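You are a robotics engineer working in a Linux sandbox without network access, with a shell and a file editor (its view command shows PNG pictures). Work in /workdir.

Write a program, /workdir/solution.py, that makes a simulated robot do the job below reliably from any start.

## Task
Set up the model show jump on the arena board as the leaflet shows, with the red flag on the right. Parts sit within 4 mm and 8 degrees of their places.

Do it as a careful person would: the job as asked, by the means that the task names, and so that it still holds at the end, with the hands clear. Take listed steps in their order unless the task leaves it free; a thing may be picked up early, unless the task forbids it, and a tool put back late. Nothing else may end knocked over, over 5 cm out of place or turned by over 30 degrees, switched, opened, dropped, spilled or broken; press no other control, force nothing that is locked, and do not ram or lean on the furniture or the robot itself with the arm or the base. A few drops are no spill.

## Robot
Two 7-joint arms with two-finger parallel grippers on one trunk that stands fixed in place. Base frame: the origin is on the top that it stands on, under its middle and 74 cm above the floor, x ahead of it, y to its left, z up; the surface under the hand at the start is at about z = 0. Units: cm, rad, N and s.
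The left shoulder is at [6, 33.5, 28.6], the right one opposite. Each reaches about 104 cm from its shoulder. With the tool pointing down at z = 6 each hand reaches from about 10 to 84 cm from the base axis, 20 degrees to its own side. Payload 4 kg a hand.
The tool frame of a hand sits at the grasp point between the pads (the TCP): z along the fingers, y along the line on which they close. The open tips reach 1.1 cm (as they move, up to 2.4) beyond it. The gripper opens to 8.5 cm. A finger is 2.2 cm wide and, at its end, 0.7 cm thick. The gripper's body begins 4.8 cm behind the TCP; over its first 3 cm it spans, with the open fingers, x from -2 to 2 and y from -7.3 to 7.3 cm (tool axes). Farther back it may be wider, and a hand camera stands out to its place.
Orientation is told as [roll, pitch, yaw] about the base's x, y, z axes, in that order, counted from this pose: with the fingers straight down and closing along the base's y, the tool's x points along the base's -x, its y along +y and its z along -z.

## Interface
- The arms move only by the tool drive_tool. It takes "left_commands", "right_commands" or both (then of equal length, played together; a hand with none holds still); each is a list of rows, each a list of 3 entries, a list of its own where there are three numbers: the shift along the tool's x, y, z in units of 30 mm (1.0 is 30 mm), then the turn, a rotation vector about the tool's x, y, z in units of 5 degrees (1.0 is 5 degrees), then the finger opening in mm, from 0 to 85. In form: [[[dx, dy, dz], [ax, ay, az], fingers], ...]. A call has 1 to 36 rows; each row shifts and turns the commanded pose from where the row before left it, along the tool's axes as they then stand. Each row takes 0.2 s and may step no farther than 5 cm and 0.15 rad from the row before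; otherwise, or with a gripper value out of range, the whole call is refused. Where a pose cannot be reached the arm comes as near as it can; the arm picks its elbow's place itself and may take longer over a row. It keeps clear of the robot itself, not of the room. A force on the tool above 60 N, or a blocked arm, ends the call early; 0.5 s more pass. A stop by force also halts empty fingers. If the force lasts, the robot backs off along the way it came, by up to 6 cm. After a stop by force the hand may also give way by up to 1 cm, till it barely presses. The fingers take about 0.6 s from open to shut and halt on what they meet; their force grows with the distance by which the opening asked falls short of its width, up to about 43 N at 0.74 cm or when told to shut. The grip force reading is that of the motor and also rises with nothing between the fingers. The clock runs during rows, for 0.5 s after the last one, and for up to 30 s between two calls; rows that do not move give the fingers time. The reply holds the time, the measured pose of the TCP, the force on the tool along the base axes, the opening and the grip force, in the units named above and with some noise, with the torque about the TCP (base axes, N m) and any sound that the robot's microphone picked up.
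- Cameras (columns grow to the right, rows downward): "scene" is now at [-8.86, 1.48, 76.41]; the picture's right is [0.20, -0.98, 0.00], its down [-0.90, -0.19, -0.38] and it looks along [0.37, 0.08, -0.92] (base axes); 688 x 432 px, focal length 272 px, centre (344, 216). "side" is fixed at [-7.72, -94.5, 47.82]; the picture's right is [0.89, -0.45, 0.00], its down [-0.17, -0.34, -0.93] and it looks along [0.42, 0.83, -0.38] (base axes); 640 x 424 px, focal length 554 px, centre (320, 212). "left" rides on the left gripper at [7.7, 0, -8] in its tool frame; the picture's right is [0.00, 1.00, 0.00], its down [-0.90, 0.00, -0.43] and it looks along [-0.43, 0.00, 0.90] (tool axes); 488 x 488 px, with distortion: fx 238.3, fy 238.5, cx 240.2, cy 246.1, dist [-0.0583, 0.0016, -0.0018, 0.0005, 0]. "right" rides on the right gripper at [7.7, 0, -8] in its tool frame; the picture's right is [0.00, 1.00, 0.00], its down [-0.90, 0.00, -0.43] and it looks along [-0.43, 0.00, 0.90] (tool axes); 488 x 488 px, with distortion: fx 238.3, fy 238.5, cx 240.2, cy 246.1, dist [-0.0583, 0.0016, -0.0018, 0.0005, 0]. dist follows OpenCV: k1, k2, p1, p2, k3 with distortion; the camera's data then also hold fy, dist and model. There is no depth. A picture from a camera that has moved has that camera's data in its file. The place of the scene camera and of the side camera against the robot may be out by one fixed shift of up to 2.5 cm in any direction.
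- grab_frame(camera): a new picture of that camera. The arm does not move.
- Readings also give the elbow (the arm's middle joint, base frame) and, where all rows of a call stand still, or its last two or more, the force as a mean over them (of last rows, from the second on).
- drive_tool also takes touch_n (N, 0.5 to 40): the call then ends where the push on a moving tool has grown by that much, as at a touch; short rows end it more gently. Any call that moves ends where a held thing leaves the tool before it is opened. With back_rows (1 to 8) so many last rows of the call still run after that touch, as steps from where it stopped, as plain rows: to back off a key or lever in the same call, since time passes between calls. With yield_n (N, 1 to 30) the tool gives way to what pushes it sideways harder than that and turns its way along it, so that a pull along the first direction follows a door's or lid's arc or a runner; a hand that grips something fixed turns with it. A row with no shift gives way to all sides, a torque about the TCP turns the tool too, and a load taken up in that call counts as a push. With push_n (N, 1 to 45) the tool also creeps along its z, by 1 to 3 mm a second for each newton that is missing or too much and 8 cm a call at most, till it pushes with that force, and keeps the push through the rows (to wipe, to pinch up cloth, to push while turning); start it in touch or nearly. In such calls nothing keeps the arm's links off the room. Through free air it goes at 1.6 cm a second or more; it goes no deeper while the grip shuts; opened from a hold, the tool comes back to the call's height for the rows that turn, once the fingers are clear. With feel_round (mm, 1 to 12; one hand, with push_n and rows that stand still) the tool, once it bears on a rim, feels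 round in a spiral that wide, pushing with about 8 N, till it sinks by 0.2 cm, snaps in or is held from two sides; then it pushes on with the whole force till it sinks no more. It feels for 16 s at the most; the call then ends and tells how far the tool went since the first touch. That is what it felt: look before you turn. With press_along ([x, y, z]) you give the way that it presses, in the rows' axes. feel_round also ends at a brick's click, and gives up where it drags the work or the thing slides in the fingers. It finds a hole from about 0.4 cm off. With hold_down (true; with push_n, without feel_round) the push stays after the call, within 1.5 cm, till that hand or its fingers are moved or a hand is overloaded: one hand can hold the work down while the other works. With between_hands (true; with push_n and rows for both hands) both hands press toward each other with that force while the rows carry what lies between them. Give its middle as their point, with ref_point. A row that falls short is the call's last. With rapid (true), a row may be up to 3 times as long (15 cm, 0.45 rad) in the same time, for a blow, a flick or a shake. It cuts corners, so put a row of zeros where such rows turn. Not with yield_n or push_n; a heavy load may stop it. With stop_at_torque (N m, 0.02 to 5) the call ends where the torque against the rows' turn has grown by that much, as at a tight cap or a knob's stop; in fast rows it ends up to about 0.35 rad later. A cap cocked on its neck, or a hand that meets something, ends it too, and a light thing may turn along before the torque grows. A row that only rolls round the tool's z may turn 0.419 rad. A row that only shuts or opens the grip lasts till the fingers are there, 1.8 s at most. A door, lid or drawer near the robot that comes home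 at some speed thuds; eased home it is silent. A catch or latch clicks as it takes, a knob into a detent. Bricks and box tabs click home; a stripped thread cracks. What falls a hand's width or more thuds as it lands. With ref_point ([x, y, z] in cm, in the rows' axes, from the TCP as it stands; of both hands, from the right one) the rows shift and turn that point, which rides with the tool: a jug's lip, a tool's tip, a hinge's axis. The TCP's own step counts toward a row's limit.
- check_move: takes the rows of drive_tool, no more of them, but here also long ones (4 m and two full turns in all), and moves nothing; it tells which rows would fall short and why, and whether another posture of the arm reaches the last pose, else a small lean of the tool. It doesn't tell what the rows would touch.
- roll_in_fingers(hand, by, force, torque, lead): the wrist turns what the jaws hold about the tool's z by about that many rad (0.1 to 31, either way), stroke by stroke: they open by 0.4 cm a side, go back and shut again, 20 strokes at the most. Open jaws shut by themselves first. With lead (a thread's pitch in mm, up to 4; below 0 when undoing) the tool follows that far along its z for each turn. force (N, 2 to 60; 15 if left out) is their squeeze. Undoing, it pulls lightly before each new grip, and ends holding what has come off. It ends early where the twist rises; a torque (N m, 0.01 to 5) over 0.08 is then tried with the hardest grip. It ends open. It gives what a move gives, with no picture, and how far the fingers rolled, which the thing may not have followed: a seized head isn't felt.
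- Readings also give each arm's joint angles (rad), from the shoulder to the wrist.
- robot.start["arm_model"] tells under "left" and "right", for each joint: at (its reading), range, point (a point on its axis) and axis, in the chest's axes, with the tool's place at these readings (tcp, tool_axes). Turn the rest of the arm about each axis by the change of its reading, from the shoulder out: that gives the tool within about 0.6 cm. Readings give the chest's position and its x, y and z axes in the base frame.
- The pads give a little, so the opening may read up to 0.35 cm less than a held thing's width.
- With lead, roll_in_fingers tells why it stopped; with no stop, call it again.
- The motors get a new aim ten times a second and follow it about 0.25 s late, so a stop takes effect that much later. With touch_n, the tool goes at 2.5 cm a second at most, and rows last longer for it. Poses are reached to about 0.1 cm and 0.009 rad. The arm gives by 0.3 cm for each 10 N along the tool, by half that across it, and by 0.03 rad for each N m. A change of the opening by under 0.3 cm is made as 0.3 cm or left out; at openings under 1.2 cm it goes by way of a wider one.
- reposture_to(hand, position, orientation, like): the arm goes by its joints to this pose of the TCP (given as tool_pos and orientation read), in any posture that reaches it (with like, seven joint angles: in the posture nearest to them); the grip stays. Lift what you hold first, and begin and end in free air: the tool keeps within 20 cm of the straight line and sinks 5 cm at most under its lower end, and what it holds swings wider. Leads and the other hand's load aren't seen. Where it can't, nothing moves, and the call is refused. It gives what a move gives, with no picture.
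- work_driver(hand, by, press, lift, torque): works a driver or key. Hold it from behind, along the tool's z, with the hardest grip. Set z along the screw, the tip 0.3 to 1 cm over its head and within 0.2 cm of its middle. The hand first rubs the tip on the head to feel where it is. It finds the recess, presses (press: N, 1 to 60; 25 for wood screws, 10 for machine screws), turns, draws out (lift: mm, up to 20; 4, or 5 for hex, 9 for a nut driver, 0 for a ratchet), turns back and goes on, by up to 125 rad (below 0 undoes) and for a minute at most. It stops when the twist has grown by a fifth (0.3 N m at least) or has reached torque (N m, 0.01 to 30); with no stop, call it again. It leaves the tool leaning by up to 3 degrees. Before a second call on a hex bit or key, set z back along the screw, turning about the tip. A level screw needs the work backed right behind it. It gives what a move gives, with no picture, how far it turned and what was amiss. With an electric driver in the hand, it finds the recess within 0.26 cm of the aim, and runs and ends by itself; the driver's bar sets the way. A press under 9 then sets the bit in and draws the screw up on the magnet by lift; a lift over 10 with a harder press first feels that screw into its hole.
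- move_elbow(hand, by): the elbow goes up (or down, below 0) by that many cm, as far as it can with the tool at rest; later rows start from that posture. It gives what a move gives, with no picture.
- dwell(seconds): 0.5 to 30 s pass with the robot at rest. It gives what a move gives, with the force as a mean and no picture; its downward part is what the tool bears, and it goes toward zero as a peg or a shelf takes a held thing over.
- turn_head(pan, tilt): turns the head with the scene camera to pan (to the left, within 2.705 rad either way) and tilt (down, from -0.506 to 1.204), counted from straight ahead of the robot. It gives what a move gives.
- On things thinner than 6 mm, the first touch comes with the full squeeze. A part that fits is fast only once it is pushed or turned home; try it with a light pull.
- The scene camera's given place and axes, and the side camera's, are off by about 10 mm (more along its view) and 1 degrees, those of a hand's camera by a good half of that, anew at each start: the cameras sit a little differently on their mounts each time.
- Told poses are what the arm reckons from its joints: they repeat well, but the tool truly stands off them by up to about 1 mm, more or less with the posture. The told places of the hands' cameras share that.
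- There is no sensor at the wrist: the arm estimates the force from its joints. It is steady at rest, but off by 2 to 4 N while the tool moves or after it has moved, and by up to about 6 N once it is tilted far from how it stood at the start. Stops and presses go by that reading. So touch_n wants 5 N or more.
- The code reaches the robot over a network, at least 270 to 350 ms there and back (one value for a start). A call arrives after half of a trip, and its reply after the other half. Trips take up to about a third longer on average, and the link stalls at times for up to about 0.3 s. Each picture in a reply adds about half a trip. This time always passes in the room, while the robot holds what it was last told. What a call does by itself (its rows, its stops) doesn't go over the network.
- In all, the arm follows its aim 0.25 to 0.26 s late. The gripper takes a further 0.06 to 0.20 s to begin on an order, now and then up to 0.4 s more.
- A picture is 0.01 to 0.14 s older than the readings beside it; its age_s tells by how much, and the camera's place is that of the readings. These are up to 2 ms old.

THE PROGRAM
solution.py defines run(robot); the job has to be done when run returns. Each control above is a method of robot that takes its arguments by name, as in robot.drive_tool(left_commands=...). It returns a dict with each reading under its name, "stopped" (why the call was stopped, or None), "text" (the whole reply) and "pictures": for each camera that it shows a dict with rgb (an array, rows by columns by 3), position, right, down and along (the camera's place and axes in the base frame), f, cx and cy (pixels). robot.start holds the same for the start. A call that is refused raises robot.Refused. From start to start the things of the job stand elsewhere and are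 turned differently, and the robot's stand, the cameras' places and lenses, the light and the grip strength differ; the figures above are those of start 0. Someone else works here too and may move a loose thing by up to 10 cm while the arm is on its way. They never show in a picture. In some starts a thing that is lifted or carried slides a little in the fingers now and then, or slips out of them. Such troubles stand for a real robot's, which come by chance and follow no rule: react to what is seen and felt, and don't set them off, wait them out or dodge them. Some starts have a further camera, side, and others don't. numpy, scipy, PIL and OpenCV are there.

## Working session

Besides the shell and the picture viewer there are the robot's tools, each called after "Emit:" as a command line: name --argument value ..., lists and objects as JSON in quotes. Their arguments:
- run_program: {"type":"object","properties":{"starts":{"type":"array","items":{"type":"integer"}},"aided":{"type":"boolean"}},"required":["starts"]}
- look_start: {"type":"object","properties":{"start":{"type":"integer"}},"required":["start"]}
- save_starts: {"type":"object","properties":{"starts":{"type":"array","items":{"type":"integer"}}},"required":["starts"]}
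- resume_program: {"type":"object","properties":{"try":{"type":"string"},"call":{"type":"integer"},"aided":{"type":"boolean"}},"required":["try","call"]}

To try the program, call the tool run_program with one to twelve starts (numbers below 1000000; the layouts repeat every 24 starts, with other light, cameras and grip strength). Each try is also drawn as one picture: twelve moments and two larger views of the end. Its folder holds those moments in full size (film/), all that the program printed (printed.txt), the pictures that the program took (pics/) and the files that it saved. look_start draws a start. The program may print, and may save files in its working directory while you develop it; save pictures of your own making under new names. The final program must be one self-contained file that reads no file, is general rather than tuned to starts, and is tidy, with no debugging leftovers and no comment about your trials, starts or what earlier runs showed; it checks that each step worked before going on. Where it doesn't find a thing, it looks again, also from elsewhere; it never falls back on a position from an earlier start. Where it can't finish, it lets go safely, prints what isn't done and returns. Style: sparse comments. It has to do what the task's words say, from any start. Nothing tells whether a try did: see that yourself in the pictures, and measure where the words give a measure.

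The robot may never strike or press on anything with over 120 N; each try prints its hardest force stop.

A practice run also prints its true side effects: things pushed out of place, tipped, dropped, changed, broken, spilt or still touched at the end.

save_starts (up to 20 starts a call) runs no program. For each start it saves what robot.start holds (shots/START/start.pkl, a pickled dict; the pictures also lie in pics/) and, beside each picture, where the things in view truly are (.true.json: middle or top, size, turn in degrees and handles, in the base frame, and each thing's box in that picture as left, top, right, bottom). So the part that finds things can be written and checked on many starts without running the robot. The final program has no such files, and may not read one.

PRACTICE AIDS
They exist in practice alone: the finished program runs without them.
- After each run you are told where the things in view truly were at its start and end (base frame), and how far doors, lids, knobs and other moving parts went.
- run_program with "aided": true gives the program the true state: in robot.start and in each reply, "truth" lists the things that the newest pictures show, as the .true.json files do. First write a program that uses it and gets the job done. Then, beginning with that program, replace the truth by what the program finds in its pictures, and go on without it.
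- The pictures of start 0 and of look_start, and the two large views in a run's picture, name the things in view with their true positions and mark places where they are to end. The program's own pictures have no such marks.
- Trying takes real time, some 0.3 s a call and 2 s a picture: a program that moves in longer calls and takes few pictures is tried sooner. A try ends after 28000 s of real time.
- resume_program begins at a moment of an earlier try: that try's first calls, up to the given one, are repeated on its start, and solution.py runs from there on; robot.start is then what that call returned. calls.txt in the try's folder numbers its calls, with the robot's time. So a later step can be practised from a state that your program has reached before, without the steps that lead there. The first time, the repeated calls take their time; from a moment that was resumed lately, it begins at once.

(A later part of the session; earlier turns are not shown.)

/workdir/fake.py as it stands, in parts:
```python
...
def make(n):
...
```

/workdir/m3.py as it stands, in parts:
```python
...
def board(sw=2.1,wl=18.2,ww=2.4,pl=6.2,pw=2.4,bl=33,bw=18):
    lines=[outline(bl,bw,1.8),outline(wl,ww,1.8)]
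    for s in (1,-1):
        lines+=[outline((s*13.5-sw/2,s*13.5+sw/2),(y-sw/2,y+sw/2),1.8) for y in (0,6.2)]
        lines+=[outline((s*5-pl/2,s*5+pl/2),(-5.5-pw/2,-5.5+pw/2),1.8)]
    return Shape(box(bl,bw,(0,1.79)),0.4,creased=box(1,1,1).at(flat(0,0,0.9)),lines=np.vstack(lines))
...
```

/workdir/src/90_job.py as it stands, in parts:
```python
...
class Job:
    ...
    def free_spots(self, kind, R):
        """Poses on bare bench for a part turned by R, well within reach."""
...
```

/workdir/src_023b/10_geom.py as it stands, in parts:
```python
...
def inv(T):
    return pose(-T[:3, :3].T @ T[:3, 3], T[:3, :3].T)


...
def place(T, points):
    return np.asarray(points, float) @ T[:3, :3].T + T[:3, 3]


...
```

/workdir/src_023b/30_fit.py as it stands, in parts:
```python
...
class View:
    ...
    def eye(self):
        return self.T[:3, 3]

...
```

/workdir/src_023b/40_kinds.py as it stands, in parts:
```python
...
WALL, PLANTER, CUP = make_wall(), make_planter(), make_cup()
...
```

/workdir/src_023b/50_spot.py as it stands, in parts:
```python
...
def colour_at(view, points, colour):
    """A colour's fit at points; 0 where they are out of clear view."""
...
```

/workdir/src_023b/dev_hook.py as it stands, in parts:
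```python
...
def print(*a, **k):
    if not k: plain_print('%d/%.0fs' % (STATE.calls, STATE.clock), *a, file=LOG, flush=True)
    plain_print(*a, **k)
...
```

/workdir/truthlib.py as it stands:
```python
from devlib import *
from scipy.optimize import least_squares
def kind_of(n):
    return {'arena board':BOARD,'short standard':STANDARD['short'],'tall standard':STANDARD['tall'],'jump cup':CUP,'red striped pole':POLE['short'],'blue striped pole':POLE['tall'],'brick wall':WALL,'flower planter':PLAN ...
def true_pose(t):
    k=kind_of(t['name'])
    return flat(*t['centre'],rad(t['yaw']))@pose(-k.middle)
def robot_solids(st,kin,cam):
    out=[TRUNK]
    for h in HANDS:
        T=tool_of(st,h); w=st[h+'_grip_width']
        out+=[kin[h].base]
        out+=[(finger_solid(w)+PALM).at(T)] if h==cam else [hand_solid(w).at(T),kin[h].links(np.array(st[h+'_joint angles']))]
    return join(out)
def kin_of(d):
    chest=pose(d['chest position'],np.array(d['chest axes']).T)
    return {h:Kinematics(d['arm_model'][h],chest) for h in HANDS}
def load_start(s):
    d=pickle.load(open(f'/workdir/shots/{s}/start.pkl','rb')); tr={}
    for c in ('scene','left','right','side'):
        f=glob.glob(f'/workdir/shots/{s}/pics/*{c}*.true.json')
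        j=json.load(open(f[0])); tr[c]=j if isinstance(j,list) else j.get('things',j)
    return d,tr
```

```bash
cd /workdir && sed -n 300,402p src/90_job.py; cat src/70_plan.py
```

```text
        turn = max(i for i, s in enumerate(world.slots) if s.kind is kind)
        before = [s for i, s in enumerate(world.slots) if i < turn or s.filled]
        jump = join([BOARD.solid] + [s.kind.solid.at(s.at).grown(0.5) for s in before]).at(world.board)
        spaces = [Space(arm.kin, jump, self.space(arm, parked=True).fixtures, 0) for arm in self.arms]
        on_board = BOARD_TOP in world.levels(place(T, kind.middle))
        return on_board or jump.gap(kind.solid.at(T), 15) < 15 and not any(open_grasps(spaces, kind, T))

    def moving_aside(self, thing):
        spots = self.free_spots(thing.kind, thing.kind.nearest_rest(thing.T))
        return self.plan([thing], [spot(T) for T in spots if not self.hemmed_in(thing.kind, T)], gone=[thing.slot])

    def uncovering(self, thing, kept=()):
        """A plan to lift a part off the jump again, where that is what keeps the hands from a fallen one."""
        def within_reach(gone):
            spaces = [self.space(arm, [thing, thing.slot, *gone], parked=True) for arm in self.arms]
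            return any(open_grasps(spaces, thing.kind, thing.T, thing.slot))

        later = self.world.slots[self.world.slots.index(thing.slot) + 1 if thing.slot else 0:]
        gone, needed = [s for s in later if s.filled and s.lifts < 3 and s not in kept], [thing.slot] if thing.slot else []
        for s in sorted(gone, key=lambda s: s.kind is PLANTER) if within_reach(gone) else []:
            if any(map(s.covers, needed)) or not within_reach([other for other in gone if other is not s]):
                needed.append(s)
            else:
                gone.remove(s)
        top = needed[-1] if needed else thing.slot
        if top is not thing.slot:
            part = Thing(top.kind, self.world.board @ top.at, 0.3, slot=top)
            free = not any(s.filled and s.covers(top) for s in self.world.slots[self.world.slots.index(top) + 1:])
            return free and (self.moving_aside(part) or self.uncovering(part)) or self.uncovering(thing, [*kept, top])

    def by_stages(self, things, slots, gone=()):
        """A plan straight to a slot; else to a spot on the bench on the way there, turning a fallen part up in steps."""
        def onward(T, goals, limit):
            plan = self.plan([Thing(kind, T, 0)], goals, limit, [*things, *gone])
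            return max(plan.cost, 0) if plan else np.inf

        kind, goals = things[0].kind, slots
        best = self.plan(things, slots, DIRECT_LIMIT, gone)
        tipped = kind.rests[1:] if any(t.T[2, 2] < 0.9 for t in things) else []
        for rests, limit in ((UPRIGHT, DIRECT_LIMIT - 1), (tipped, np.inf), (tipped, np.inf)):
            if rests and not best:
                spots = [T for R in rests for T in self.free_spots(kind, R)]
                goals = goals + [spot(T, 1.5, cache(partial(onward, T, goals, limit))) for T in spots]
                best = self.plan(things, goals, np.inf, gone)
        return best

    def choose(self, things, slots):
        """The next move toward filling a slot, or None. Parts that are in the way, or would be out of reach later, go first."""
        def rescuing(thing):
            return (self.by_stages([thing], slots) if thing in things else self.moving_aside(thing)) or self.uncovering(thing)

        for s in slots:
            s.T = self.world.board @ s.at
        targets = join([t.solid for t in things] + [s.kind.solid.at(s.T) for s in slots])
        others = sorted((t for t in self.world.loose if t not in things and not t.doubt), key=lambda t: t.solid.gap(targets, 8))
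        near = [t for t in others if t.solid.gap(targets, 8) < 8]
        best = first(rescuing(t) for t in others + things if self.hemmed_in(t.kind, t.T)) or self.by_stages(things, slots)
        if not best and near and self.by_stages(things, slots, near):
            best = first(map(self.moving_aside, near))
        return best

    def push_clear(self, thing):
        """Pushes a part away from where it can't be gripped; tells whether there was a way to."""
        spaces = [self.space(arm, [thing], parked=True) for arm in self.arms]
        for i, start, end in pushes(spaces, thing.kind, thing.T, self.world):
            arm = self.arms[i]
            if self.reluctance(arm, start):
                continue
            self.failed.append((arm, start))
            self.use(arm)
            arm.opening = 0.0
            arm.travel(backed_off(start), self.space(arm), [start, end])
            thing.rough, thing.view = True, None
            if not arm.move(start, 0.45, touch_n=7):
                arm.move(end, 0.3, touch_n=7)
                thing.T = shifted(thing.T, (arm.tool - start)[:3, 3] * [1, 1, 0])
            arm.move(backed_off(shifted(arm.aim, 0.2 * unit((start - end)[:3, 3]))), 1.0)
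            return True
        return False

    def approach(self, slots):
        """Brings a hand over a part and looks, till the plan rests on a close, fresh picture."""
        world, kind = self.world, slots[0].kind
        for _ in range(10):
            things = self.find(kind)
            plan = self.choose(things, slots)
            if plan is None and any(map(self.push_clear, things)):
                continue
            if plan is None:
                self.margin = TIGHT_MARGIN
                for thing in things:
                    world.mistrust(thing)
                    thing.rough = kind in world.fallen
                raise Trouble(f'no way to take the {kind.name}')
            arm, thing, tool = plan.arm, plan.thing, plan.grasp.tool
            if thing.rough:
                self.examine(thing)
                continue
            if (thing.view is self.view and self.view.tool is arm.tool and apart(arm.tool, backed_off(tool)) < 2.5
                    and angle(arm.tool, tool) < 0.2):
                if thing.lead > 0.2:
                    return plan
                world.observe(self.look_at(thing.middle, thing.middle[None]) or self.look(arm))


# ---------------------------------------------------------------- choosing a grasp

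TILTS = rad([0, 12, -12, 24, -24, 37, -37, 45, -45, 53, -53])
BACK_OFF, TIP_CLEARANCE, DIRECT_LIMIT = 8.5, 0.25, 5.0


def backed_off(T, by=BACK_OFF):
    return T @ pose(-by * Z)


def grasps(kind, T):
    """Ways to take a thing that lies at T."""
    for g in kind.grips:
        across = T[:3, :3] @ g.across
        if abs(across[2]) > 0.4:
            continue
        for flip, tilt, back in itertools.product((1, -1), TILTS, (0, 0.35, 0.7)):
            y = flip * across
            z = spin(y * tilt) @ unit(y * y[2] - Z)
            tip = place(T, g.at) + (g.depth - back) * z
            tip[2] = max(tip[2], TIP_CLEARANCE + 1.1 * abs(np.sin(tilt)) + (g.width / 2 + 1.4) * abs(y[2]))
            if (tip - place(T, g.at)) @ z > -0.15:
                tool = pose(tip - tip_reach(g.width) * z, np.column_stack([np.cross(y, z), y, z]))
                yield SimpleNamespace(tool=tool, hold=inv(tool) @ T, width=g.width,
                                      cost=g.cost + 3 * abs(tilt) + 2 * back)


def stretch(kin, T):
    """The cost of reaching far; infinite where the wrist would be too near or too far."""
    wrist = np.linalg.norm(T[:3, 3] - kin.lengths[2] * T[:3, 2] - kin.shoulder)
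    return 0.06 * max(wrist - 55, 0) if 24.6 < wrist < 71 else np.inf


def reaching_back(kin, T):
    """The cost of reaching round behind the shoulder, which begins sooner on the trunk's side."""
    x, y, _ = T[:3, 3] - kin.lengths[2] * T[:3, 2] - kin.shoulder
    return 1.5 * max(abs(np.arctan2(y, x) - 0.3 * np.sign(kin.shoulder[1])) - 1.6, 0)


def hand_gap(space, poses, opening, width):
    """The room that the hand has along these poses, open, and at the first of them also shut."""
    fingers = swept(finger_solid(opening), poses) + finger_solid(width).at(poses[0])
    body = swept(HAND_BODY, poses)
    if lowest(fingers) < TIP_CLEARANCE - 0.05 or lowest(body) < 1 or (fingers + body).gap(space.column, 0) < 0:
        return -1.0
    return min(fingers.gap(space.things, 1), body.gap(space.things, 1.5) - 0.5)


def lift_poses(tool):
    """A thing leaves its seat straight up, then goes back the way the hand came."""
    return [shifted(tool, 2 * Z), shifted(backed_off(tool, 4), 2 * Z)]


def clears_own(kind, grasp, opening):
    """Whether the open hand slides on and off the thing without touching it."""
    hand = swept(hand_solid(opening), [pose(-by * Z) for by in (0, 1, 2, 3.5, 5)]) + finger_solid(grasp.width + 0.3)
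    return hand.gap(kind.solid.at(grasp.hold), 0.1) >= 0.1


def taking(space, kind, grasp, slot=None):
    """The cost of taking a thing by a grasp and how wide to open for it, or None. Out of a slot it goes straight up."""
    poses = [backed_off(grasp.tool, by) for by in (0, 1.5, 3.5, 6, BACK_OFF)]
    way_up = line(grasp.tool, shifted(grasp.tool, slot.hover * Z), 1.5) if slot else []
    if swept(kind.solid.at(grasp.hold), lift_poses(grasp.tool)).gap(space.column, 0) < -0.6:
        return None
    for spare, extra in ((1.5, 0), (0.8, 1)):
        opening = grasp.width + spare
        gap = hand_gap(space, poses + way_up, opening, grasp.width) if clears_own(kind, grasp, opening) else -1.0
        if gap > 0.15 and hand_solid(opening).at(poses[-1]).gap(space.things, 1) >= 1:
            for _, cost in space.postures(np.array([poses[-1], poses[0], *lift_poses(grasp.tool), shifted(poses[-1], 8 * Z)])):
                return cost + extra + 2 * max(0.6 - gap, 0), opening
            return None


def open_grasps(spaces, kind, T, slot=None):
    return (g for g in grasps(kind, T) for space in spaces if stretch(space.kin, g.tool) < np.inf and taking(space, kind, g, slot))


def behind(kind, T, ahead):
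    """Poses of the shut hand just behind a thing, first those where the tips would meet its body."""
    solid, found = kind.solid.at(T), []
    centre = np.average(solid.c, axis=0, weights=solid.h.prod(1))
    low = centre + (lowest(solid.first()) + TIP_CLEARANCE + 0.1 - centre[2]) * Z
    hand = swept(hand_solid(0), [pose(-by * Z) for by in (0, 2, 4, 6, BACK_OFF)])
    for aside, lean, yaw in itertools.product((0, 0.9, -0.9), rad([0, 25, -25, 42, -42]), rad([90, -90, 0, 180, 45, -45, 135, -135])):
        R = spin(Z * (np.arctan2(ahead[1], ahead[0]) + yaw)) @ spin(Y * lean) @ DOWN
        tool = pose(low + aside * np.cross(Z, ahead) + 1.1 * abs(np.sin(lean)) * Z - tip_reach(0) * R[:, 2], R)
        starts = (shifted(tool, -by * ahead) for by in np.arange(1.5, kind.radius + 3, 0.25))
        found += itertools.islice((at for at in starts if hand.gap(solid.at(inv(at)), 0.4) >= 0.4), 1)
    return sorted(found, key=lambda start: finger_solid(0).first().at(start).gap(solid.first(), 2) > 1.4)


def pushing(spaces, starts, shift):
    """Those of some poses that a hand can push on from: the space's number and the first and last poses."""
    for start, (i, space) in itertools.product(starts, enumerate(spaces)):
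        end = shifted(start, shift + 0.5 * unit(shift))
        path = line(start, end, 1.5) + [backed_off(at, by) for at in (start, end) for by in (0, 3, 6, BACK_OFF)]
        if (stretch(space.kin, start) < np.inf and all(hand_gap(space, poses, 0, 0) > 0.2 for poses in ([start], path))
                and any(space.postures(np.array(path)))):
            yield i, start, end


def pushes(spaces, kind, T, world):
    """Ways to push a thing to where it can be gripped; those that open the most grasps first."""
    around, lifted, ways = spaces[0].things + spaces[0].fixtures, shifted(T, 0.4 * Z), []
    body, least = kind.solid.at(T).c[0], min(kind.solid.at(lifted).gap(around, 0.3), 0.3) - 0.15
    for ahead in turns(Z, rad(np.arange(0, 360, 22.5))) @ world.board[:3, 0]:
        starts = cache(partial(behind, kind, T, ahead))
        for shift in np.outer((3, 6, 10), ahead):
            free = swept(kind.solid, line(lifted, shifted(lifted, shift), 1)).gap(around, 1) >= least
            way = free and set(world.levels(body + shift)) <= set(world.levels(body)) and first(pushing(spaces, starts(), shift))
            if not way:
                break
            ways.append((len(list(itertools.islice(open_grasps(spaces, kind, shifted(T, shift + 0.1 * Z)), 60))), *way))
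    return [way for count, *way in sorted(ways, key=lambda way: -way[0]) if count]


def hidden(kind, tool, hold, things):
    """The share of a held thing that others hide from the hand's camera."""
    return things.hides(place(tool, CAMERA_AT), place(tool @ hold, kind.shape.points[::3])).mean()


def setting(space, kind, grasp, goal, hover):
    """The cost of setting a thing down at a goal; the grasp tells its hold and the fingers' width."""
    tool = goal @ inv(grasp.hold)
    down = [shifted(tool, by * Z) for by in (0, 1.2, 2.5, 4.5, 7, hover + 2)]
    away = [backed_off(tool, by) for by in (1.5, 3.5, 6, BACK_OFF)]
    gap = hand_gap(space, down + away, grasp.width + 0.8, grasp.width)
    if gap > 0.12 and swept(kind.solid.at(grasp.hold), down).gap(space.column, 0) > -0.6:
        for _, cost in space.postures(np.array([down[-1], tool, away[-1], shifted(tool, 15 * Z), shifted(away[-1], 7 * Z)])):
            return cost + 2 * max(0.25 - gap, 0) + 2 * max(hidden(kind, shifted(tool, 0.5 * Z), grasp.hold, space.things) - 0.3, 0)
    return np.inf


def best_plan(arms, things, goals, space_for, reluctance, limit=np.inf):
    """The cheapest way to bring one of the things to one of the goals with one arm."""
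    options = []
    for thing, arm in itertools.product(things, arms):
        for grasp in grasps(thing.kind, thing.T):
            taken_at = grasp.cost + stretch(arm.kin, grasp.tool) + reluctance(arm, grasp.tool, thing)
            for goal, S in itertools.product(goals if taken_at < limit else [], thing.kind.alike):
                tool = goal.T @ S @ inv(grasp.hold)
                cost = taken_at + goal.cost + stretch(arm.kin, tool) + 0.01 * apart(tool, grasp.tool)
                if tool[2, 2] < -0.55 and cost < limit:
                    options.append((cost + reluctance(arm, tool), arm, thing, grasp, goal, S))
    best, taken = None, {}
    for cost, arm, thing, grasp, goal, S in sorted(options, key=lambda option: option[0]):
        if cost >= limit:
            break
        space = space_for(arm, thing)
        if id(grasp) not in taken:
            taken[id(grasp)] = taking(space, thing.kind, grasp, thing.slot)
        if not taken[id(grasp)]:
            continue
        cost += taken[id(grasp)][0]
        cost += setting(space, thing.kind, grasp, goal.T @ S, goal.hover) if cost < limit else 0
        cost += goal.onward() if cost < limit and goal.onward else 0
        if cost < limit:
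            limit = cost
            best = SimpleNamespace(arm=arm, thing=thing, grasp=grasp, opening=taken[id(grasp)][1],
                                   goal=goal, turn=S, cost=cost, board=None)
    return best
```

```bash
cd /workdir && cat src/80_world.py
```

```text
# ---------------------------------------------------------------- what is known of the bench

class Slot:
    """A part's place on the board. It begins to go in at entry above that, and is in free air at hover."""

    def __init__(self, name, kind, at, entry, hover=None):
        self.name, self.kind, self.at, self.entry, self.hover = name, kind, at, entry, hover or entry + 3
        self.filled, self.lifts, self.T, self.cost, self.onward = False, 0, None, 0.0, None

    def covers(self, other):
        way_out = swept(other.kind.solid, line(other.at, shifted(other.at, other.hover * Z), 1))
        return way_out.gap(self.kind.solid.at(self.at), 0) < 0


def leaflet_steps():
    """The slots in the leaflet's order. The board's x is to the right as seen from the planters' side."""
    sides = {1: 'right', -1: 'left'}
    recess = BOARD_TOP - RECESS_FLOOR
    steps = [[Slot('the wall', WALL, flat(0, 0, RECESS_FLOOR), recess)],
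             [Slot(f'the {sides[s]} planter', PLANTER, flat(s * PLANTER_X, PLANTER_Y, RECESS_FLOOR), recess) for s in sides]]
    steps += [[Slot(f'the {sides[s]} {size} standard', STANDARD[size], flat(s * SOCKET_X, y, SOCKET_FLOOR),
                    BOARD_TOP - SOCKET_FLOOR) for s in sides] for size, y in SOCKET_Y.items()]
    steps += [[Slot(f'the cup on the {sides[s]} {size} standard', CUP,
                    flat(s * SOCKET_X, y, SOCKET_FLOOR + SHOULDER[size], np.pi * (s > 0)), POST_TOP[size] - SHOULDER[size])
               for size, y in SOCKET_Y.items() for s in sides]]
    steps += [[Slot(f'the {POLE[size].name}', POLE[size], flat(0, y, SOCKET_FLOOR + SHOULDER[size] + POLE_ON_CUP),
                    1.3, POST_TOP[size] - SHOULDER[size] + 1.5)] for size, y in SOCKET_Y.items()]
    top = SOCKET_FLOOR + POST_TOP['tall']
    return steps + [[Slot(f'the {FLAG[s].name}', FLAG[s], flat(s * SOCKET_X, SOCKET_Y['tall'], top - FLAG_DEPTH, np.pi * (s < 0)),
                          FLAG_DEPTH)] for s in sides]


class Thing:
    """A loose part, as last seen.

    A doubtful one wasn't recognised there lately, but still counts as an obstacle. A rough one may lie anyhow.
    One with a slot still sits in the jump and is to be lifted off.
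    """

    def __init__(self, kind, T, error, view=None, lead=1.0, rough=False, slot=None):
        self.kind, self.T, self.error, self.view, self.lead, self.rough = kind, T, error, view, lead, rough
        self.doubt, self.likeness, self.slot = False, kind.shape, slot

    @property
    def solid(self):
        return self.kind.solid.at(self.T)

    @property
    def middle(self):
        return place(self.T, self.kind.middle)

    @property
    def racked(self):
        return self.kind in STANDARD.values() and self.T[2, 2] > 0.95 and abs(self.T[2, 3] - RACK_FLOOR) < 0.3

    def stand(self):
        """The piece of the rack or of the poles' cradle that it rests in."""
        ground = flat(*self.T[:2, 3], 0, heading(self.T))
        if self.racked:
            return [box(5.4, 5.4, (0, 1.7)).at(ground)]
        if self.kind in POLE.values() and abs(self.T[2, 3] - 0.6 - CRADLE_FLOOR) < 0.3:
            return [join([box(17, 6.6, (0, 0.5))] + [box((x, x + 1.6), 5.2, (0, 2.2)) for x in (-8.5, 6.9)]).at(ground)]
        return []


def sighting_error(view, point):
    sight = point - view.eye
    return view.slop + 1.2 * (sight @ sight) / max(-sight[2], 0.4 * np.linalg.norm(sight)) / view.f[0]


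def refind(view, thing, blocks, slack, fallen):
    """A part's pose and lead if it shows within about slack of where it was."""
    kind, T = thing.kind, thing.T
    steps = np.array([0, 1, -1, 2, -2]) * max(slack, 0.5)
    moves = np.array(list(itertools.product(steps, steps, steps / max(kind.radius, 2.5))))
    tried, merits = climb(view, kind, turned(T[None], thing.middle[None], moves)[0], 3, (0.7, 0.35, 0.2, 0.1))
    poses = [T] + list(tried[merits >= merits.max() - 0.2 * abs(merits.max())])
    T, edges, lead = best_fit(view, kind, poses, blocks, 0.5, fallen, thing)
    if edges > 0.45 and looks_right(view, kind, T, 0.25, edges):
        return T, lead
    T, edges = settle(view, kind, thing.T, blocks, 0.3)
    return (T, thing.lead) if edges > 0.52 and not (thing.doubt or unlike(kind, T, thing.T, 0.4)) else (None, 0)


class World:
    def __init__(self):
        self.board = self.house = self.leaflet = None
        self.steps = leaflet_steps()
        self.slots = [s for step in self.steps for s in step]
        self.loose, self.stands, self.emptied, self.fallen, self.lost = [], [], [], set(), {}
        self.unseen = bench_grid(5)

    def placed(self, but=()):
        return [s.kind.solid.at(self.board @ s.at) for s in self.slots if s.filled and s not in but]

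    def things(self, but=()):
        stands = self.stands + [stand for t in self.loose for stand in t.stand()]
        return join([BOARD.solid.at(self.board)] + self.placed(but) + stands + [t.solid for t in self.loose if t not in but])

    def fixtures(self, margin):
        solids = [TRUNK.grown(0.7)]
        if self.house is not None:
            solids.append(box(400, (-5 - margin, 40), (0, 200)).at(self.house))
        if self.leaflet is not None:
            solids.append(LEAFLET.solid.at(self.leaflet).grown(margin))
        return join(solids)

    def on_bench(self, p):
        near = (np.linalg.norm(p, axis=-1) < 90) & (np.linalg.norm(p, axis=-1) > 4) & (p[..., 0] > -30)
        if self.house is None or self.leaflet is None:
            return near
        along = place(inv(self.house), p) - (inv(self.house) @ self.leaflet)[0, 3] * X
        x, y, _ = np.moveaxis(place(inv(self.leaflet), p), -1, 0)
        return near & (along[..., 1] < -3) & (np.abs(along[..., 0]) < 78) & ((np.abs(x) > 21) | (y < 0))

    def levels(self, p):
        beyond = (np.abs(place(inv(self.board), p)[:2]) - BOARD.solid.h[0, :2]).max()
        return [0.0] * bool(beyond > -2) + [BOARD_TOP] * bool(beyond < 1)

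    def grounded(self, kind, T, eye):
        """A pose slid along its sight line onto the bench or the board, if it nearly rests there."""
        middle = place(T, kind.middle)
        off = min((level - lowest(kind.solid.at(T)) for level in self.levels(middle)), key=abs)
        return T if kind.levels or abs(off) > 0.35 else shifted(T, (middle - eye) * off / (middle - eye)[2])

    def lacking(self):
        return [kind for kind in KIT if sum(t.kind is kind and not t.doubt for t in self.loose) < self.wanted(kind)]

    def wanted(self, kind):
        return sum(s.kind is kind and not s.filled for s in self.slots)

    def prepare(self, view, known=None):
        """Judges a picture's colours, and which pixels the robot and the known solids leave clear."""
        view.colours = colour_maps(view, None if self.board is None else BOARD.solid.at(self.board))
        covers = [view.robot] + [solid.grown(0.3) for solid in known or []]
        if known is not None and self.leaflet is not None:
            covers.append(LEAFLET.solid.first().at(self.leaflet).grown(0.7))
        view.clear = ~silhouette(view, join(covers))

    def see_room(self, view):
        """Finds the house wall and the leaflet before it; once both are known, only refines them."""
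        self.prepare(view)
        house = find_house(view, None if self.leaflet is None else self.house)
        leaflet = None if house is None else find_leaflet(view, house, view.robot, self.leaflet)
        if leaflet is not None or self.house is None:
            self.house, self.leaflet = house, leaflet

    def landmarks(self, focus):
        """The board with what stands on it; its edges thin out away from a point."""
        parts = [(BOARD, np.eye(4))] + [(s.kind, s.at) for s in self.slots if s.filled]
        solid = join([kind.solid.at(at) for kind, at in parts])
        points, tangents, shares = [], [], []
        for kind, at in parts:
            points.append(place(at, kind.shape.points))
            tangents.append(kind.shape.tangents @ at[:3, :3].T)
            others = [k.solid.at(T).grown(0.2) for k, T in parts[1:] if T is not at]
            free = ~join(others).holds(points[-1]) if others else np.ones(len(points[-1]))
            inner = (np.abs(points[-1][:, :2]) < BOARD.solid.h[0, :2] - 0.1).all(1)
            shares.append(free * np.where(inner & (kind is BOARD), 1.5, 0.4))
        points, tangents, shares = (np.concatenate(a) for a in (points, tangents, shares))
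        keep = thinned(shares * (0.3 + 1 / (1 + ((points - focus) ** 2).sum(1) / 30)))
        return SimpleNamespace(shape=Edges(solid, points[keep], tangents[keep]), middle=BOARD.middle, radius=BOARD.radius)

    def see_board(self, view, focus, anew=False):
        """The board's pose as a picture shows it, most truly near a point of it; None if it doesn't show there."""
        marks, blocks = self.landmarks(focus), join([view.robot] + [t.solid for t in self.loose])
        shifts = 0.15 * np.array(list(itertools.product(range(-8, 9), range(-8, 9), [0])))
        moved = sweep(view, marks.shape, self.board, blocks, self.board @ pose(focus), shifts, Z, 0.05)
        fits = [settle(view, marks, T, blocks, 0.3) for T in (self.board, moved)]
        if anew and max(score for _, score in fits) < 0.5:
            T = find_board(view, blocks, 0.1, self.board)
            fits += [] if T is None else [settle(view, marks, T, blocks, 0.3)]
        T, score = max(fits, key=lambda fit: fit[1] + 0.07 * (fit is fits[0]))
        if score > (0.36 if T is fits[0][0] else 0.5) and edge_count(view, marks.shape, T, blocks) >= 15:
            self.board = flat(*T[:2, 3], 0, heading(T))
            return T

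    def observe(self, view):
        """Follows the known parts in a picture and spots the lacking ones."""
        self.prepare(view, self.placed())
        points = self.unseen
        seen = (colour_at(view, points, None) & colour_at(view, points + 3 * Z, None) & (view.slop < 0.5)
                & view.inside(view.project(points), 30) & (np.linalg.norm(points - view.eye, axis=1) < 48))
        self.unseen = points[~seen]
        for thing in sorted(self.loose, key=lambda t: np.linalg.norm(t.middle - view.eye)):
            self.track(view, thing)
        blocks = join([view.robot] + self.placed() + [t.solid for t in self.loose if not t.doubt])
        for kind, T, lead in spot_parts(view, self.lacking(), self.levels, self.on_bench, blocks, self.fallen):
            T = self.grounded(kind, T, view.eye)
            self.add(Thing(kind, T, sighting_error(view, T[:3, 3]), view, lead, kind in self.fallen))
        for old in [t for t in self.loose if t.doubt]:
            if sum(t.kind is old.kind and not t.doubt and t.error < 0.35 for t in self.loose) >= self.wanted(old.kind):
                self.remove(old)
        if any(kind in STANDARD.values() for kind in self.lacking()):  # in the rack, one can hide behind another
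            for thing in [t for t in self.loose if t.kind in STANDARD.values()]:
                self.reopen(points[seen], thing.T[:3, 3], 6)
        self.square_up()

    def square_up(self):
        """Standards in the rack stand square to its row, which tells their turn better than their own edges do."""
        racked = [t for t in self.loose if t.racked and not t.doubt]
        row = np.array(self.emptied + [t.T[:2, 3] for t in racked if t.error < 0.5])
        if len(row) > 1:
            _, (length, width), ((x, y), _) = np.linalg.svd(row - row.mean(0))
            for thing in racked if length > 3.5 and width < 0.8 else []:
                off = (np.arctan2(y, x) - heading(thing.T) + np.pi / 4) % (np.pi / 2) - np.pi / 4
                thing.T = thing.T @ flat(0, 0, 0, off if abs(off) < rad(14) else 0)

    def track(self, view, thing):
        kind, error = thing.kind, sighting_error(view, thing.middle)
        (whole,), (clear,), _ = agreement(view, kind, thing.T)
        if clear > max(0.3 * whole, 30) and error < max(1.3 * thing.error, 0.35):
            blocks = join([view.robot] + self.placed() + [t.solid for t in self.loose if t is not thing and not t.doubt])
            T, lead = refind(view, thing, blocks, thing.error + error, kind in self.fallen)
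            if T is not None:
                if error < 1.3 * thing.error or unlike(kind, T, thing.T, 2 * error + 0.3):
                    thing.T, thing.error, thing.view = self.grounded(kind, T, view.eye), error * (whole / clear) ** 0.5, view
                thing.doubt, thing.lead = False, lead
            elif clear > 0.6 * whole:
                self.mistrust(thing)
                place_ = silhouette(view, thing.solid) & view.clear
                if place_.any() and view.colours[place_, COLOURS.index('wood')].mean() > 0.85:
                    self.remove(thing)
        if not thing.doubt:
            view.clear &= ~silhouette(view, thing.solid.grown(0.25 + (thing.view is not view) * error))

    def mistrust(self, thing):
        if not thing.doubt:
            thing.doubt = True
            self.lose(thing.kind, thing.middle)
            if self.fallen:
                self.fallen.add(thing.kind)

    def reopen(self, points, near, radius):
        """Those of some points on the bench that lie near another have to be looked at again."""
        self.unseen = np.unique(np.vstack([self.unseen, points[np.linalg.norm(points - near, axis=1) < radius]]), axis=0)

    def lose(self, kind, point, radius=16):
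        self.lost[kind] = point * [1, 1, 0]
        self.reopen(bench_grid(5), self.lost[kind], radius)

    def add(self, new):
        """Takes in a newly spotted part, in place of doubtful ones that it accounts for."""
        for old in [t for t in self.loose if t.doubt and t.kind is new.kind and t.solid.gap(new.solid, 0) < 0]:
            self.remove(old)
        self.loose.append(new)

    def remove(self, thing):
        if thing.slot:
            thing.slot.filled, thing.slot.lifts = False, thing.slot.lifts + 1
        else:
            self.loose.remove(thing)
            if thing.error < 0.5:
                self.stands += thing.stand()
                self.emptied += [thing.T[:2, 3]] * bool(thing.racked)

    def see_slot(self, view, board, place_):
        """Whether a picture shows a part in its slot; None if it doesn't show enough."""
        kind, T = place_.kind, board @ place_.at
        others = join([view.robot] + [s.kind.solid.at(board @ s.at) for s in self.slots if s.filled and s is not place_])
        blocks = others + BOARD.solid.at(board)
        if edge_count(view, kind.shape, T, blocks) < 25:
            return None
        found, score = settle(view, kind, T, blocks, 0.3, 0.01)
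        if kind is PLANTER:
            poses = [found] + [settle(view, kind, F, blocks, 0.3, 0.01)[0] for F in rivals(kind, found, True)]
            costs = misfits(view, kind, poses, ~silhouette(view, others.grown(0.1)))
            score *= costs[0] < costs.min() + 0.3
        share = colour_share(view, kind, found, blocks)
        if score < 0.45 or share < 0.14 or apart(found, T) > 0.35 or angle(found, T) > rad(7):
            return False
        return True if share > (0.6 if kind in POLE.values() else 0.27) else None


def pads_of(arm):
    return pose((tip_reach(arm.width) - 1.0) * Z)


def gripper(arm):
    return (finger_solid(arm.width) + PALM).grown(0.15).at(arm.tool)


def fit_hold(view, arm, hold, shapes, blocks):
    """The held part's pose in the tool's frame near a guess, and how well the shapes fit; it stays between the pads."""
    def held(x):
        return pads_of(arm) @ nudge(x) @ inv(pads_of(arm)) @ hold

    fit = fit_edges([(view, shape, blocks) for shape in shapes], lambda x: [inv(view.T) @ arm.tool @ held(x)] * len(shapes),
                    [0.08, 0.12, 0.08, 0.005, 0.012, 0.005], [4, 3, 2, 1.5, 1.5])
    return held(fit.x), 0.75 * fit.score[0] + 0.25 * fit.score[-1]


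def likeness(view, kind, T, blocks):
    """The edges that a picture shows on a part, in its own frame, with no direction outweighing the others."""
    solid, eye = kind.shape.solid.grown(0.07), place(inv(T), view.eye)
    J = view.contrast()
    v, u = np.nonzero(silhouette(view, solid.at(T)) & (J[..., 0] + J[..., 2] > 0.65))
    xx, xy, yy = J[v, u].T
    turn = np.arctan2(2 * xy, xx - yy) / 2
    uv, normal = np.column_stack([u, v]), np.column_stack([np.cos(turn), np.sin(turn)])
    off, strength = edges_across(view, uv, normal, 1.5)
    keep = (np.abs(off) < 0.55) & (strength > 8) & view.inside(uv, 6)
    if not keep.any():
        return kind.shape
    uv, along = (uv + off[:, None] * normal)[keep], normal[keep, ::-1] * [1, -1]
    ways = view.rays(uv) @ T[:3, :3]
    hit, points, _ = solid.cast(eye, ways)
    hit[hit] = ~blocks.grown(0.08).hides(view.eye, place(T, points[hit]))
    bins = np.rint(turn[keep][hit] / rad(45)).astype(int) % 4
    hit[hit] = thinned(60 / np.bincount(bins, minlength=4)[bins])
    return Edges(kind.shape.solid, points[hit], unit(view.rays(uv + along) @ T[:3, :3] - ways)[hit])


def learn_hold(view, arm, thing, hold, others, needed):
    """A held part's pose near a guess, if its bare shape fits as well as needed; notes its likeness in this light."""
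    blocks = gripper(arm) + others
    guesses = [shifted(hold, y * Y) for y in (0, 0.1, -0.1)]
    if thing.kind.radius > 4:
        slides = 0.12 * np.array(list(itertools.product(range(-3, 4), [0], range(-3, 4))))
        leaning = sweep(view, thing.kind.shape, arm.tool @ hold, blocks, arm.tool @ pads_of(arm), slides, Y, 0.3)
        guesses.append(inv(arm.tool) @ leaning)
    fits = [fit_hold(view, arm, guess, [thing.kind.shape], blocks) for guess in guesses]
    hold, score = max(fits, key=lambda fit: fit[1] + 0.1 * (fit is fits[0]))
    if score > needed:
        thing.likeness = likeness(view, thing.kind, arm.tool @ hold, blocks)
        return hold


def see_load(view, arm, things):
    """The held part's pose in the tool's frame, and how well its likeness fits.

    It may have sagged; any other slide or turn needs much better evidence.
    """
    shapes, blocks = [arm.load.likeness, arm.load.kind.shape], gripper(arm) + things
    best = fit_hold(view, arm, arm.hold, shapes, blocks)
    start = arm.tool @ shifted(arm.hold, (best[0] - arm.hold)[1, 3] * Y)
    sags = np.outer(np.arange(-0.8, 2.5, 0.06), unit(-arm.tool[2, :3] * [1, 0, 1]))
    slides = 0.12 * np.array(list(itertools.product(range(-10, 11), [0], range(-6, 17))))
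    for shifts, turn, margin in ((sags, 0, 0.05), (slides, 0.35, 0.17)):
        T = sweep(view, shapes[0], start, blocks, arm.tool @ pads_of(arm), shifts, Y, turn)
        moved = fit_hold(view, arm, inv(arm.tool) @ T, shapes, blocks)
        best = moved if moved[1] > best[1] + margin else best
    return best
```

```bash
cd /workdir && cat fk.sh fake.py | head -120; cat ed.py; cat build.sh; ls runs | tail -5
```

```text
export OMP_NUM_THREADS=1 OPENBLAS_NUM_THREADS=1; (timeout 570 python fake.py 0 1 2 3 4 5 6 7 8 9 10 11 > v/f1.txt 2>&1 &  timeout 570 python fake.py 12 13 14 15 16 17 18 19 20 21 22 23 > v/f2.txt 2>&1; wait); cat v/f1.txt v/f2.txt
"""Kinematic stand-in: tests planning and routes with the true layout."""
from truthlib import *
import truthlib, devlib
SM=pickle.load(open('/workdir/startmounts.pkl','rb'))
class Fake:
    class Refused(Exception): pass
    def __init__(s,n):
        s.start,s.tr=load_start(n); s.kin=kin_of(s.start); s.st={k:v for k,v in s.start.items() if k!='pictures'}
        s.T={h:tool_of(s.st,h) for h in HANDS}; s.clock=0; s.nrep=0; s.job=None; s.minroom=9
    def put(s,h,T,q):
        s.T[h]=T; s.st[h+'_tool_pos']=T[:3,3].tolist(); s.st[h+'_orientation']=Rotation.from_matrix(T[:3,:3]@DOWN).as_euler('xyz').tolist(); s.st[h+'_joint angles']=q.tolist()
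    def drive_tool(s,**kw):
        h='left' if 'left_commands' in kw else 'right'; rows=kw[h+'_commands']; assert 1<=len(rows)<=36
        T=s.T[h]; P=[]
        for d,a,g in rows:
            assert np.linalg.norm(d)*3<=5.0 and np.linalg.norm(a)*rad(5)<=0.15,(d,a)
            T=T@pose(np.array(d)*3,spin(np.array(a)*rad(5))); P.append(T)
        q=s.kin[h].follow(np.array(s.st[h+'_joint angles']),P); r=s.kin[h].room(q).min(); s.minroom=min(s.minroom,r)
        s.put(h,T,q[-1]); s.clock+=0.2*len(rows)+0.9
        s.st[h+'_grip_width']=max(g/10,s.width.get(h,0)); s.st['stopped']='touch' if kw.get('touch_n')==5 else None
        return s.st
    width={}
    def reposture_to(s,hand,position,orientation,like):
        s.clock+=1+np.abs(np.array(like)-s.st[hand+'_joint angles']).max()/0.33; s.nrep+=1
        s.put(hand,pose(position,Rotation.from_euler('xyz',orientation).as_matrix()@DOWN),np.array(like)); return s.st
def layout(f,n):
    things={}
    for c in f.tr:
        for t in f.tr[c]:
            if 'centre' in t and kind_of(t['name']): things[(t['name'],tuple(np.round(t['centre'],0)))]=t
    return [(kind_of(t['name']),true_pose(t)) for t in things.values()]
def make(n):
    f=Fake(n); f.width={}; job=Job(f); w=job.world
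    for k,T in layout(f,n):
        if k is BOARD: w.board=T
        else:
            if k not in POLE.values() and k not in STANDARD.values(): T[2,3]=0
            w.loose.append(Thing(k,T,0.1))
    v=View(f.start['pictures']['scene'],SM[n,'scene']); v.robot=robot_solids(f.start,f.kin,'scene').grown(0.6)
    w.see_room(v); job.overview=v
    job.margin=1.2
    for a in job.arms: job.choose_rest(a)
    return f,job
def carry(f,job,plan,log):
    arm,tool=plan.arm,plan.grasp.tool; w=job.world
    job.use(arm); arm.opening=max(plan.opening,5)
    arm.travel(backed_off(tool),job.space(arm),[tool]+lift_poses(tool))
    f.width[arm.name]=plan.grasp.width; job.study=lambda a,t,h: h; job.take(plan)
    g=plan.goal; t=g.T@plan.turn@inv(arm.hold)
    arm.travel(shifted(t,g.hover*Z),job.space(arm),[t]); arm.move(t)
    kind=arm.load.kind; arm.width=plan.grasp.width
    job.let_go(arm); f.width[arm.name]=0
    if g.kind: g.filled=True
    else: w.loose.append(Thing(kind,g.T@plan.turn,0.1))
def test(n,verbose=False):
    f,job=make(n); w=job.world; log=[]; t00=time.time()
    job.busy=job.arms[0]
    for a in job.arms: job.park(a)
    log.append('rest %s'%[a.rest.T[:2,3].round() for a in job.arms][1])
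    for it in range(40):
        slots=next(filter(None,([s for s in st if not s.filled] for st in w.steps)),None)
        if slots is None: break
        t0=time.time()
        try:
            plan=job.choose([t for t in w.loose if t.kind is slots[0].kind],slots)
            if plan is None: raise Trouble('no way')
            tilt=np.degrees(np.arccos(-plan.grasp.tool[2,2]))
            tag='%s%s:%s%.0f'%(plan.thing.kind.name.split()[-1][:4],'' if plan.goal.kind else '>STAGE',plan.arm.name[0],tilt)+('(c%.1f)'%plan.cost if plan.cost>3 else '')
            log.append(tag); r0=f.nrep
            carry(f,job,plan,log)
            if f.nrep>r0: log[-1]+='*'
            if time.time()-t0>6: log[-1]+='[%.0fs]'%(time.time()-t0)
        except Trouble as e:
            log.append('TROUBLE %s'%e); break
    print(n,'done' if slots is None else 'FAIL','sim %.0f cpu %.0f room %.2f'%(f.clock,time.time()-t00,f.minroom),' '.join(log),flush=True)
    return f,job
if __name__=='__main__':
    for n in (map(int,sys.argv[1:]) if sys.argv[1:] else range(24)): test(n)

def sub(p,a,b,n=1):
    p='/workdir/src/'+[f for f in __import__('os').listdir('/workdir/src') if f.startswith(p)][0]
    s=open(p).read(); assert a in s,(p,a); open(p,'w').write(s.replace(a,b) if n==0 else s.replace(a,b,n))
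def cut(p,a,b,new):
    p='/workdir/src/'+[f for f in __import__('os').listdir('/workdir/src') if f.startswith(p)][0]
    s=open(p).read(); i=s.index(a); j=s.index(b,i+1) if b else len(s); open(p,'w').write(s[:i]+new+s[j:])
#!/bin/sh
# build.sh [dev]
cd /workdir; cat src/[0-9]*.py > solution.py
[ "$1" = dev ] && cat src/dev_hook.py >> solution.py
[ -n "$2" ] && cat "$2" >> solution.py
python -m py_compile solution.py && wc -l solution.py
043_start1407
043_start1408
043_start1409
043_start1410
043_start1411
```

```bash
cd /workdir && export OMP_NUM_THREADS=1 && cat > e1.py <<'EOF'
from fake import *
for n in range(24):
    f,job=make(n); w=job.world
    H=inv(w.house); y0=H[1,3]
    ys=[place(H,t.middle)[1] for t in w.loose]
    sp=job.free_spots(CUP,np.eye(3))
    sy=sorted({round(place(H,T[:3,3])[1]-y0) for T in sp})
    print(n,'trunk y %.0f'%y0,'nearest thing %.0f'%(min(ys)-y0),'board %.0f'%(place(H,w.board[:3,3])[1]-y0),'spots',sy)
EOF
python e1.py
```

```text
0 trunk y -79 nearest thing 17 board 25 spots [-3, -1, 1, 2, 3, 5, 6, 7, 13, 14, 33, 35]
1 trunk y -78 nearest thing 6 board 30 spots [13, 15, 21, 22, 23, 25, 27, 34]
2 trunk y -59 nearest thing -4 board 3 spots [3, 5, 9, 10, 11, 12, 13, 14, 41, 42, 43]
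3 trunk y -78 nearest thing 13 board 26 spots [9, 10, 11, 37, 38, 39, 45, 47]
4 trunk y -78 nearest thing 16 board 28 spots [9, 10, 11, 29, 31, 37, 38, 39, 45, 47, 53, 55]
5 trunk y -78 nearest thing 6 board 33 spots [-3, -2, -1, 13, 14, 15, 41, 43, 49, 54, 57, 59]
6 trunk y -79 nearest thing 11 board 30 spots [-3, -2, -1, 13, 14, 15, 38]
7 trunk y -78 nearest thing 12 board 31 spots [9, 10, 11, 13, 15, 29, 30, 31]
8 trunk y -78 nearest thing 24 board 24 spots [-3, -2, -1, 9, 11, 30, 37, 39, 41, 42, 43]
9 trunk y -78 nearest thing 21 board 25 spots [-3, -2, -1, 1, 2, 3, 13, 14, 15]
10 trunk y -78 nearest thing 12 board 33 spots [17, 19, 29, 30, 31, 45, 47, 49, 50, 51, 53, 54, 55]
11 trunk y -78 nearest thing 21 board 32 spots [-3, -2, -1, 13, 15, 33, 34, 35, 57, 58, 59]
12 trunk y -78 nearest thing 9 board 31 spots [-3, -2, -1, 13, 15, 29, 30, 31, 38]
13 trunk y -73 nearest thing 6 board 31 spots [9, 10, 11, 29, 30, 31, 45, 47, 49, 51]
14 trunk y -79 nearest thing 7 board 29 spots [13, 25, 27, 29, 30, 31, 33, 35, 45, 47, 49, 51]
15 trunk y -58 nearest thing -18 board 9 spots [-10, -9, -8, -4, -2, 5, 6, 7, 13, 14, 15]
16 trunk y -78 nearest thing 17 board 31 spots [13, 14, 15, 33, 34, 35, 46]
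17 trunk y -78 nearest thing 12 board 29 spots [-3, -2, -1, 14, 33, 34, 35]
18 trunk y -78 nearest thing 15 board 29 spots [13, 14, 15, 21, 23, 37, 38, 39]
19 trunk y -74 nearest thing 3 board 25 spots [-7, -6, -5, 37, 38, 39, 49, 50, 51]
20 trunk y -78 nearest thing 10 board 27 spots [-3, -2, -1, 9, 10, 11, 37, 39, 45, 47, 49, 51]
21 trunk y -78 nearest thing 16 board 29 spots [-3, -2, -1, 1, 2, 3, 9, 10, 11, 14]
22 trunk y -69 nearest thing 6 board 22 spots [-11, -10, -9, -2, 33, 34, 35, 41, 43]
23 trunk y -59 nearest thing -8 board 14 spots [-18, -17, -16, -12, -11, -10, 10, 11, 12, 42, 43]
```

```bash
cd /workdir && export OMP_NUM_THREADS=1 && cat > e2.py <<'EOF'
from fake import *
for n in (0,2,5,13,15,19,22,23):
    f,job=make(n); w=job.world; v=job.overview
    ys=np.arange(-100,-60,1.0); xs=np.arange(-80,80,2.0)
    out=[]
    for y in ys:
        p=place(w.house,np.column_stack([xs,0*xs+y,0*xs]))
        c=colour_at(v,p,None).astype(float); wd=colour_at(v,p,'wood')
        out.append(wd.sum()/max(c.sum(),1))
    out=np.array(out)
    print(n,'edge',ys[np.argmax(out>0.5*out[-5:].mean())],np.round(out[::3],1))
EOF
python e2.py
```

```text
0 edge -85.0 [0.  0.  0.  0.  0.  0.7 0.7 0.8 0.6 0.7 1.  1.  1.  1. ]
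2 edge -85.0 [0.  0.  0.  0.  0.  1.  1.  1.  1.  1.  0.9 1.  0.9 0.8]
5 edge -84.0 [0.  0.  0.  0.  0.  0.  1.  1.  1.  0.9 1.  1.  0.9 0.9]
13 edge -84.0 [0.  0.  0.  0.  0.  0.  1.  1.  1.  1.  1.  0.9 1.  0.9]
15 edge -84.0 [0.  0.  0.  0.  0.  0.  0.8 0.9 0.7 1.  1.  1.  0.9 1. ]
19 edge -85.0 [0.  0.  0.  0.  0.  1.  1.  1.  1.  1.  0.9 1.  1.  1. ]
22 edge -85.0 [0.  0.  0.  0.  0.  1.  1.  1.  1.  1.  1.  1.  1.  0.8]
23 edge -85.0 [0.  0.  0.  0.  0.  1.  1.  1.  1.  1.  1.  0.9 1.  1. ]
```

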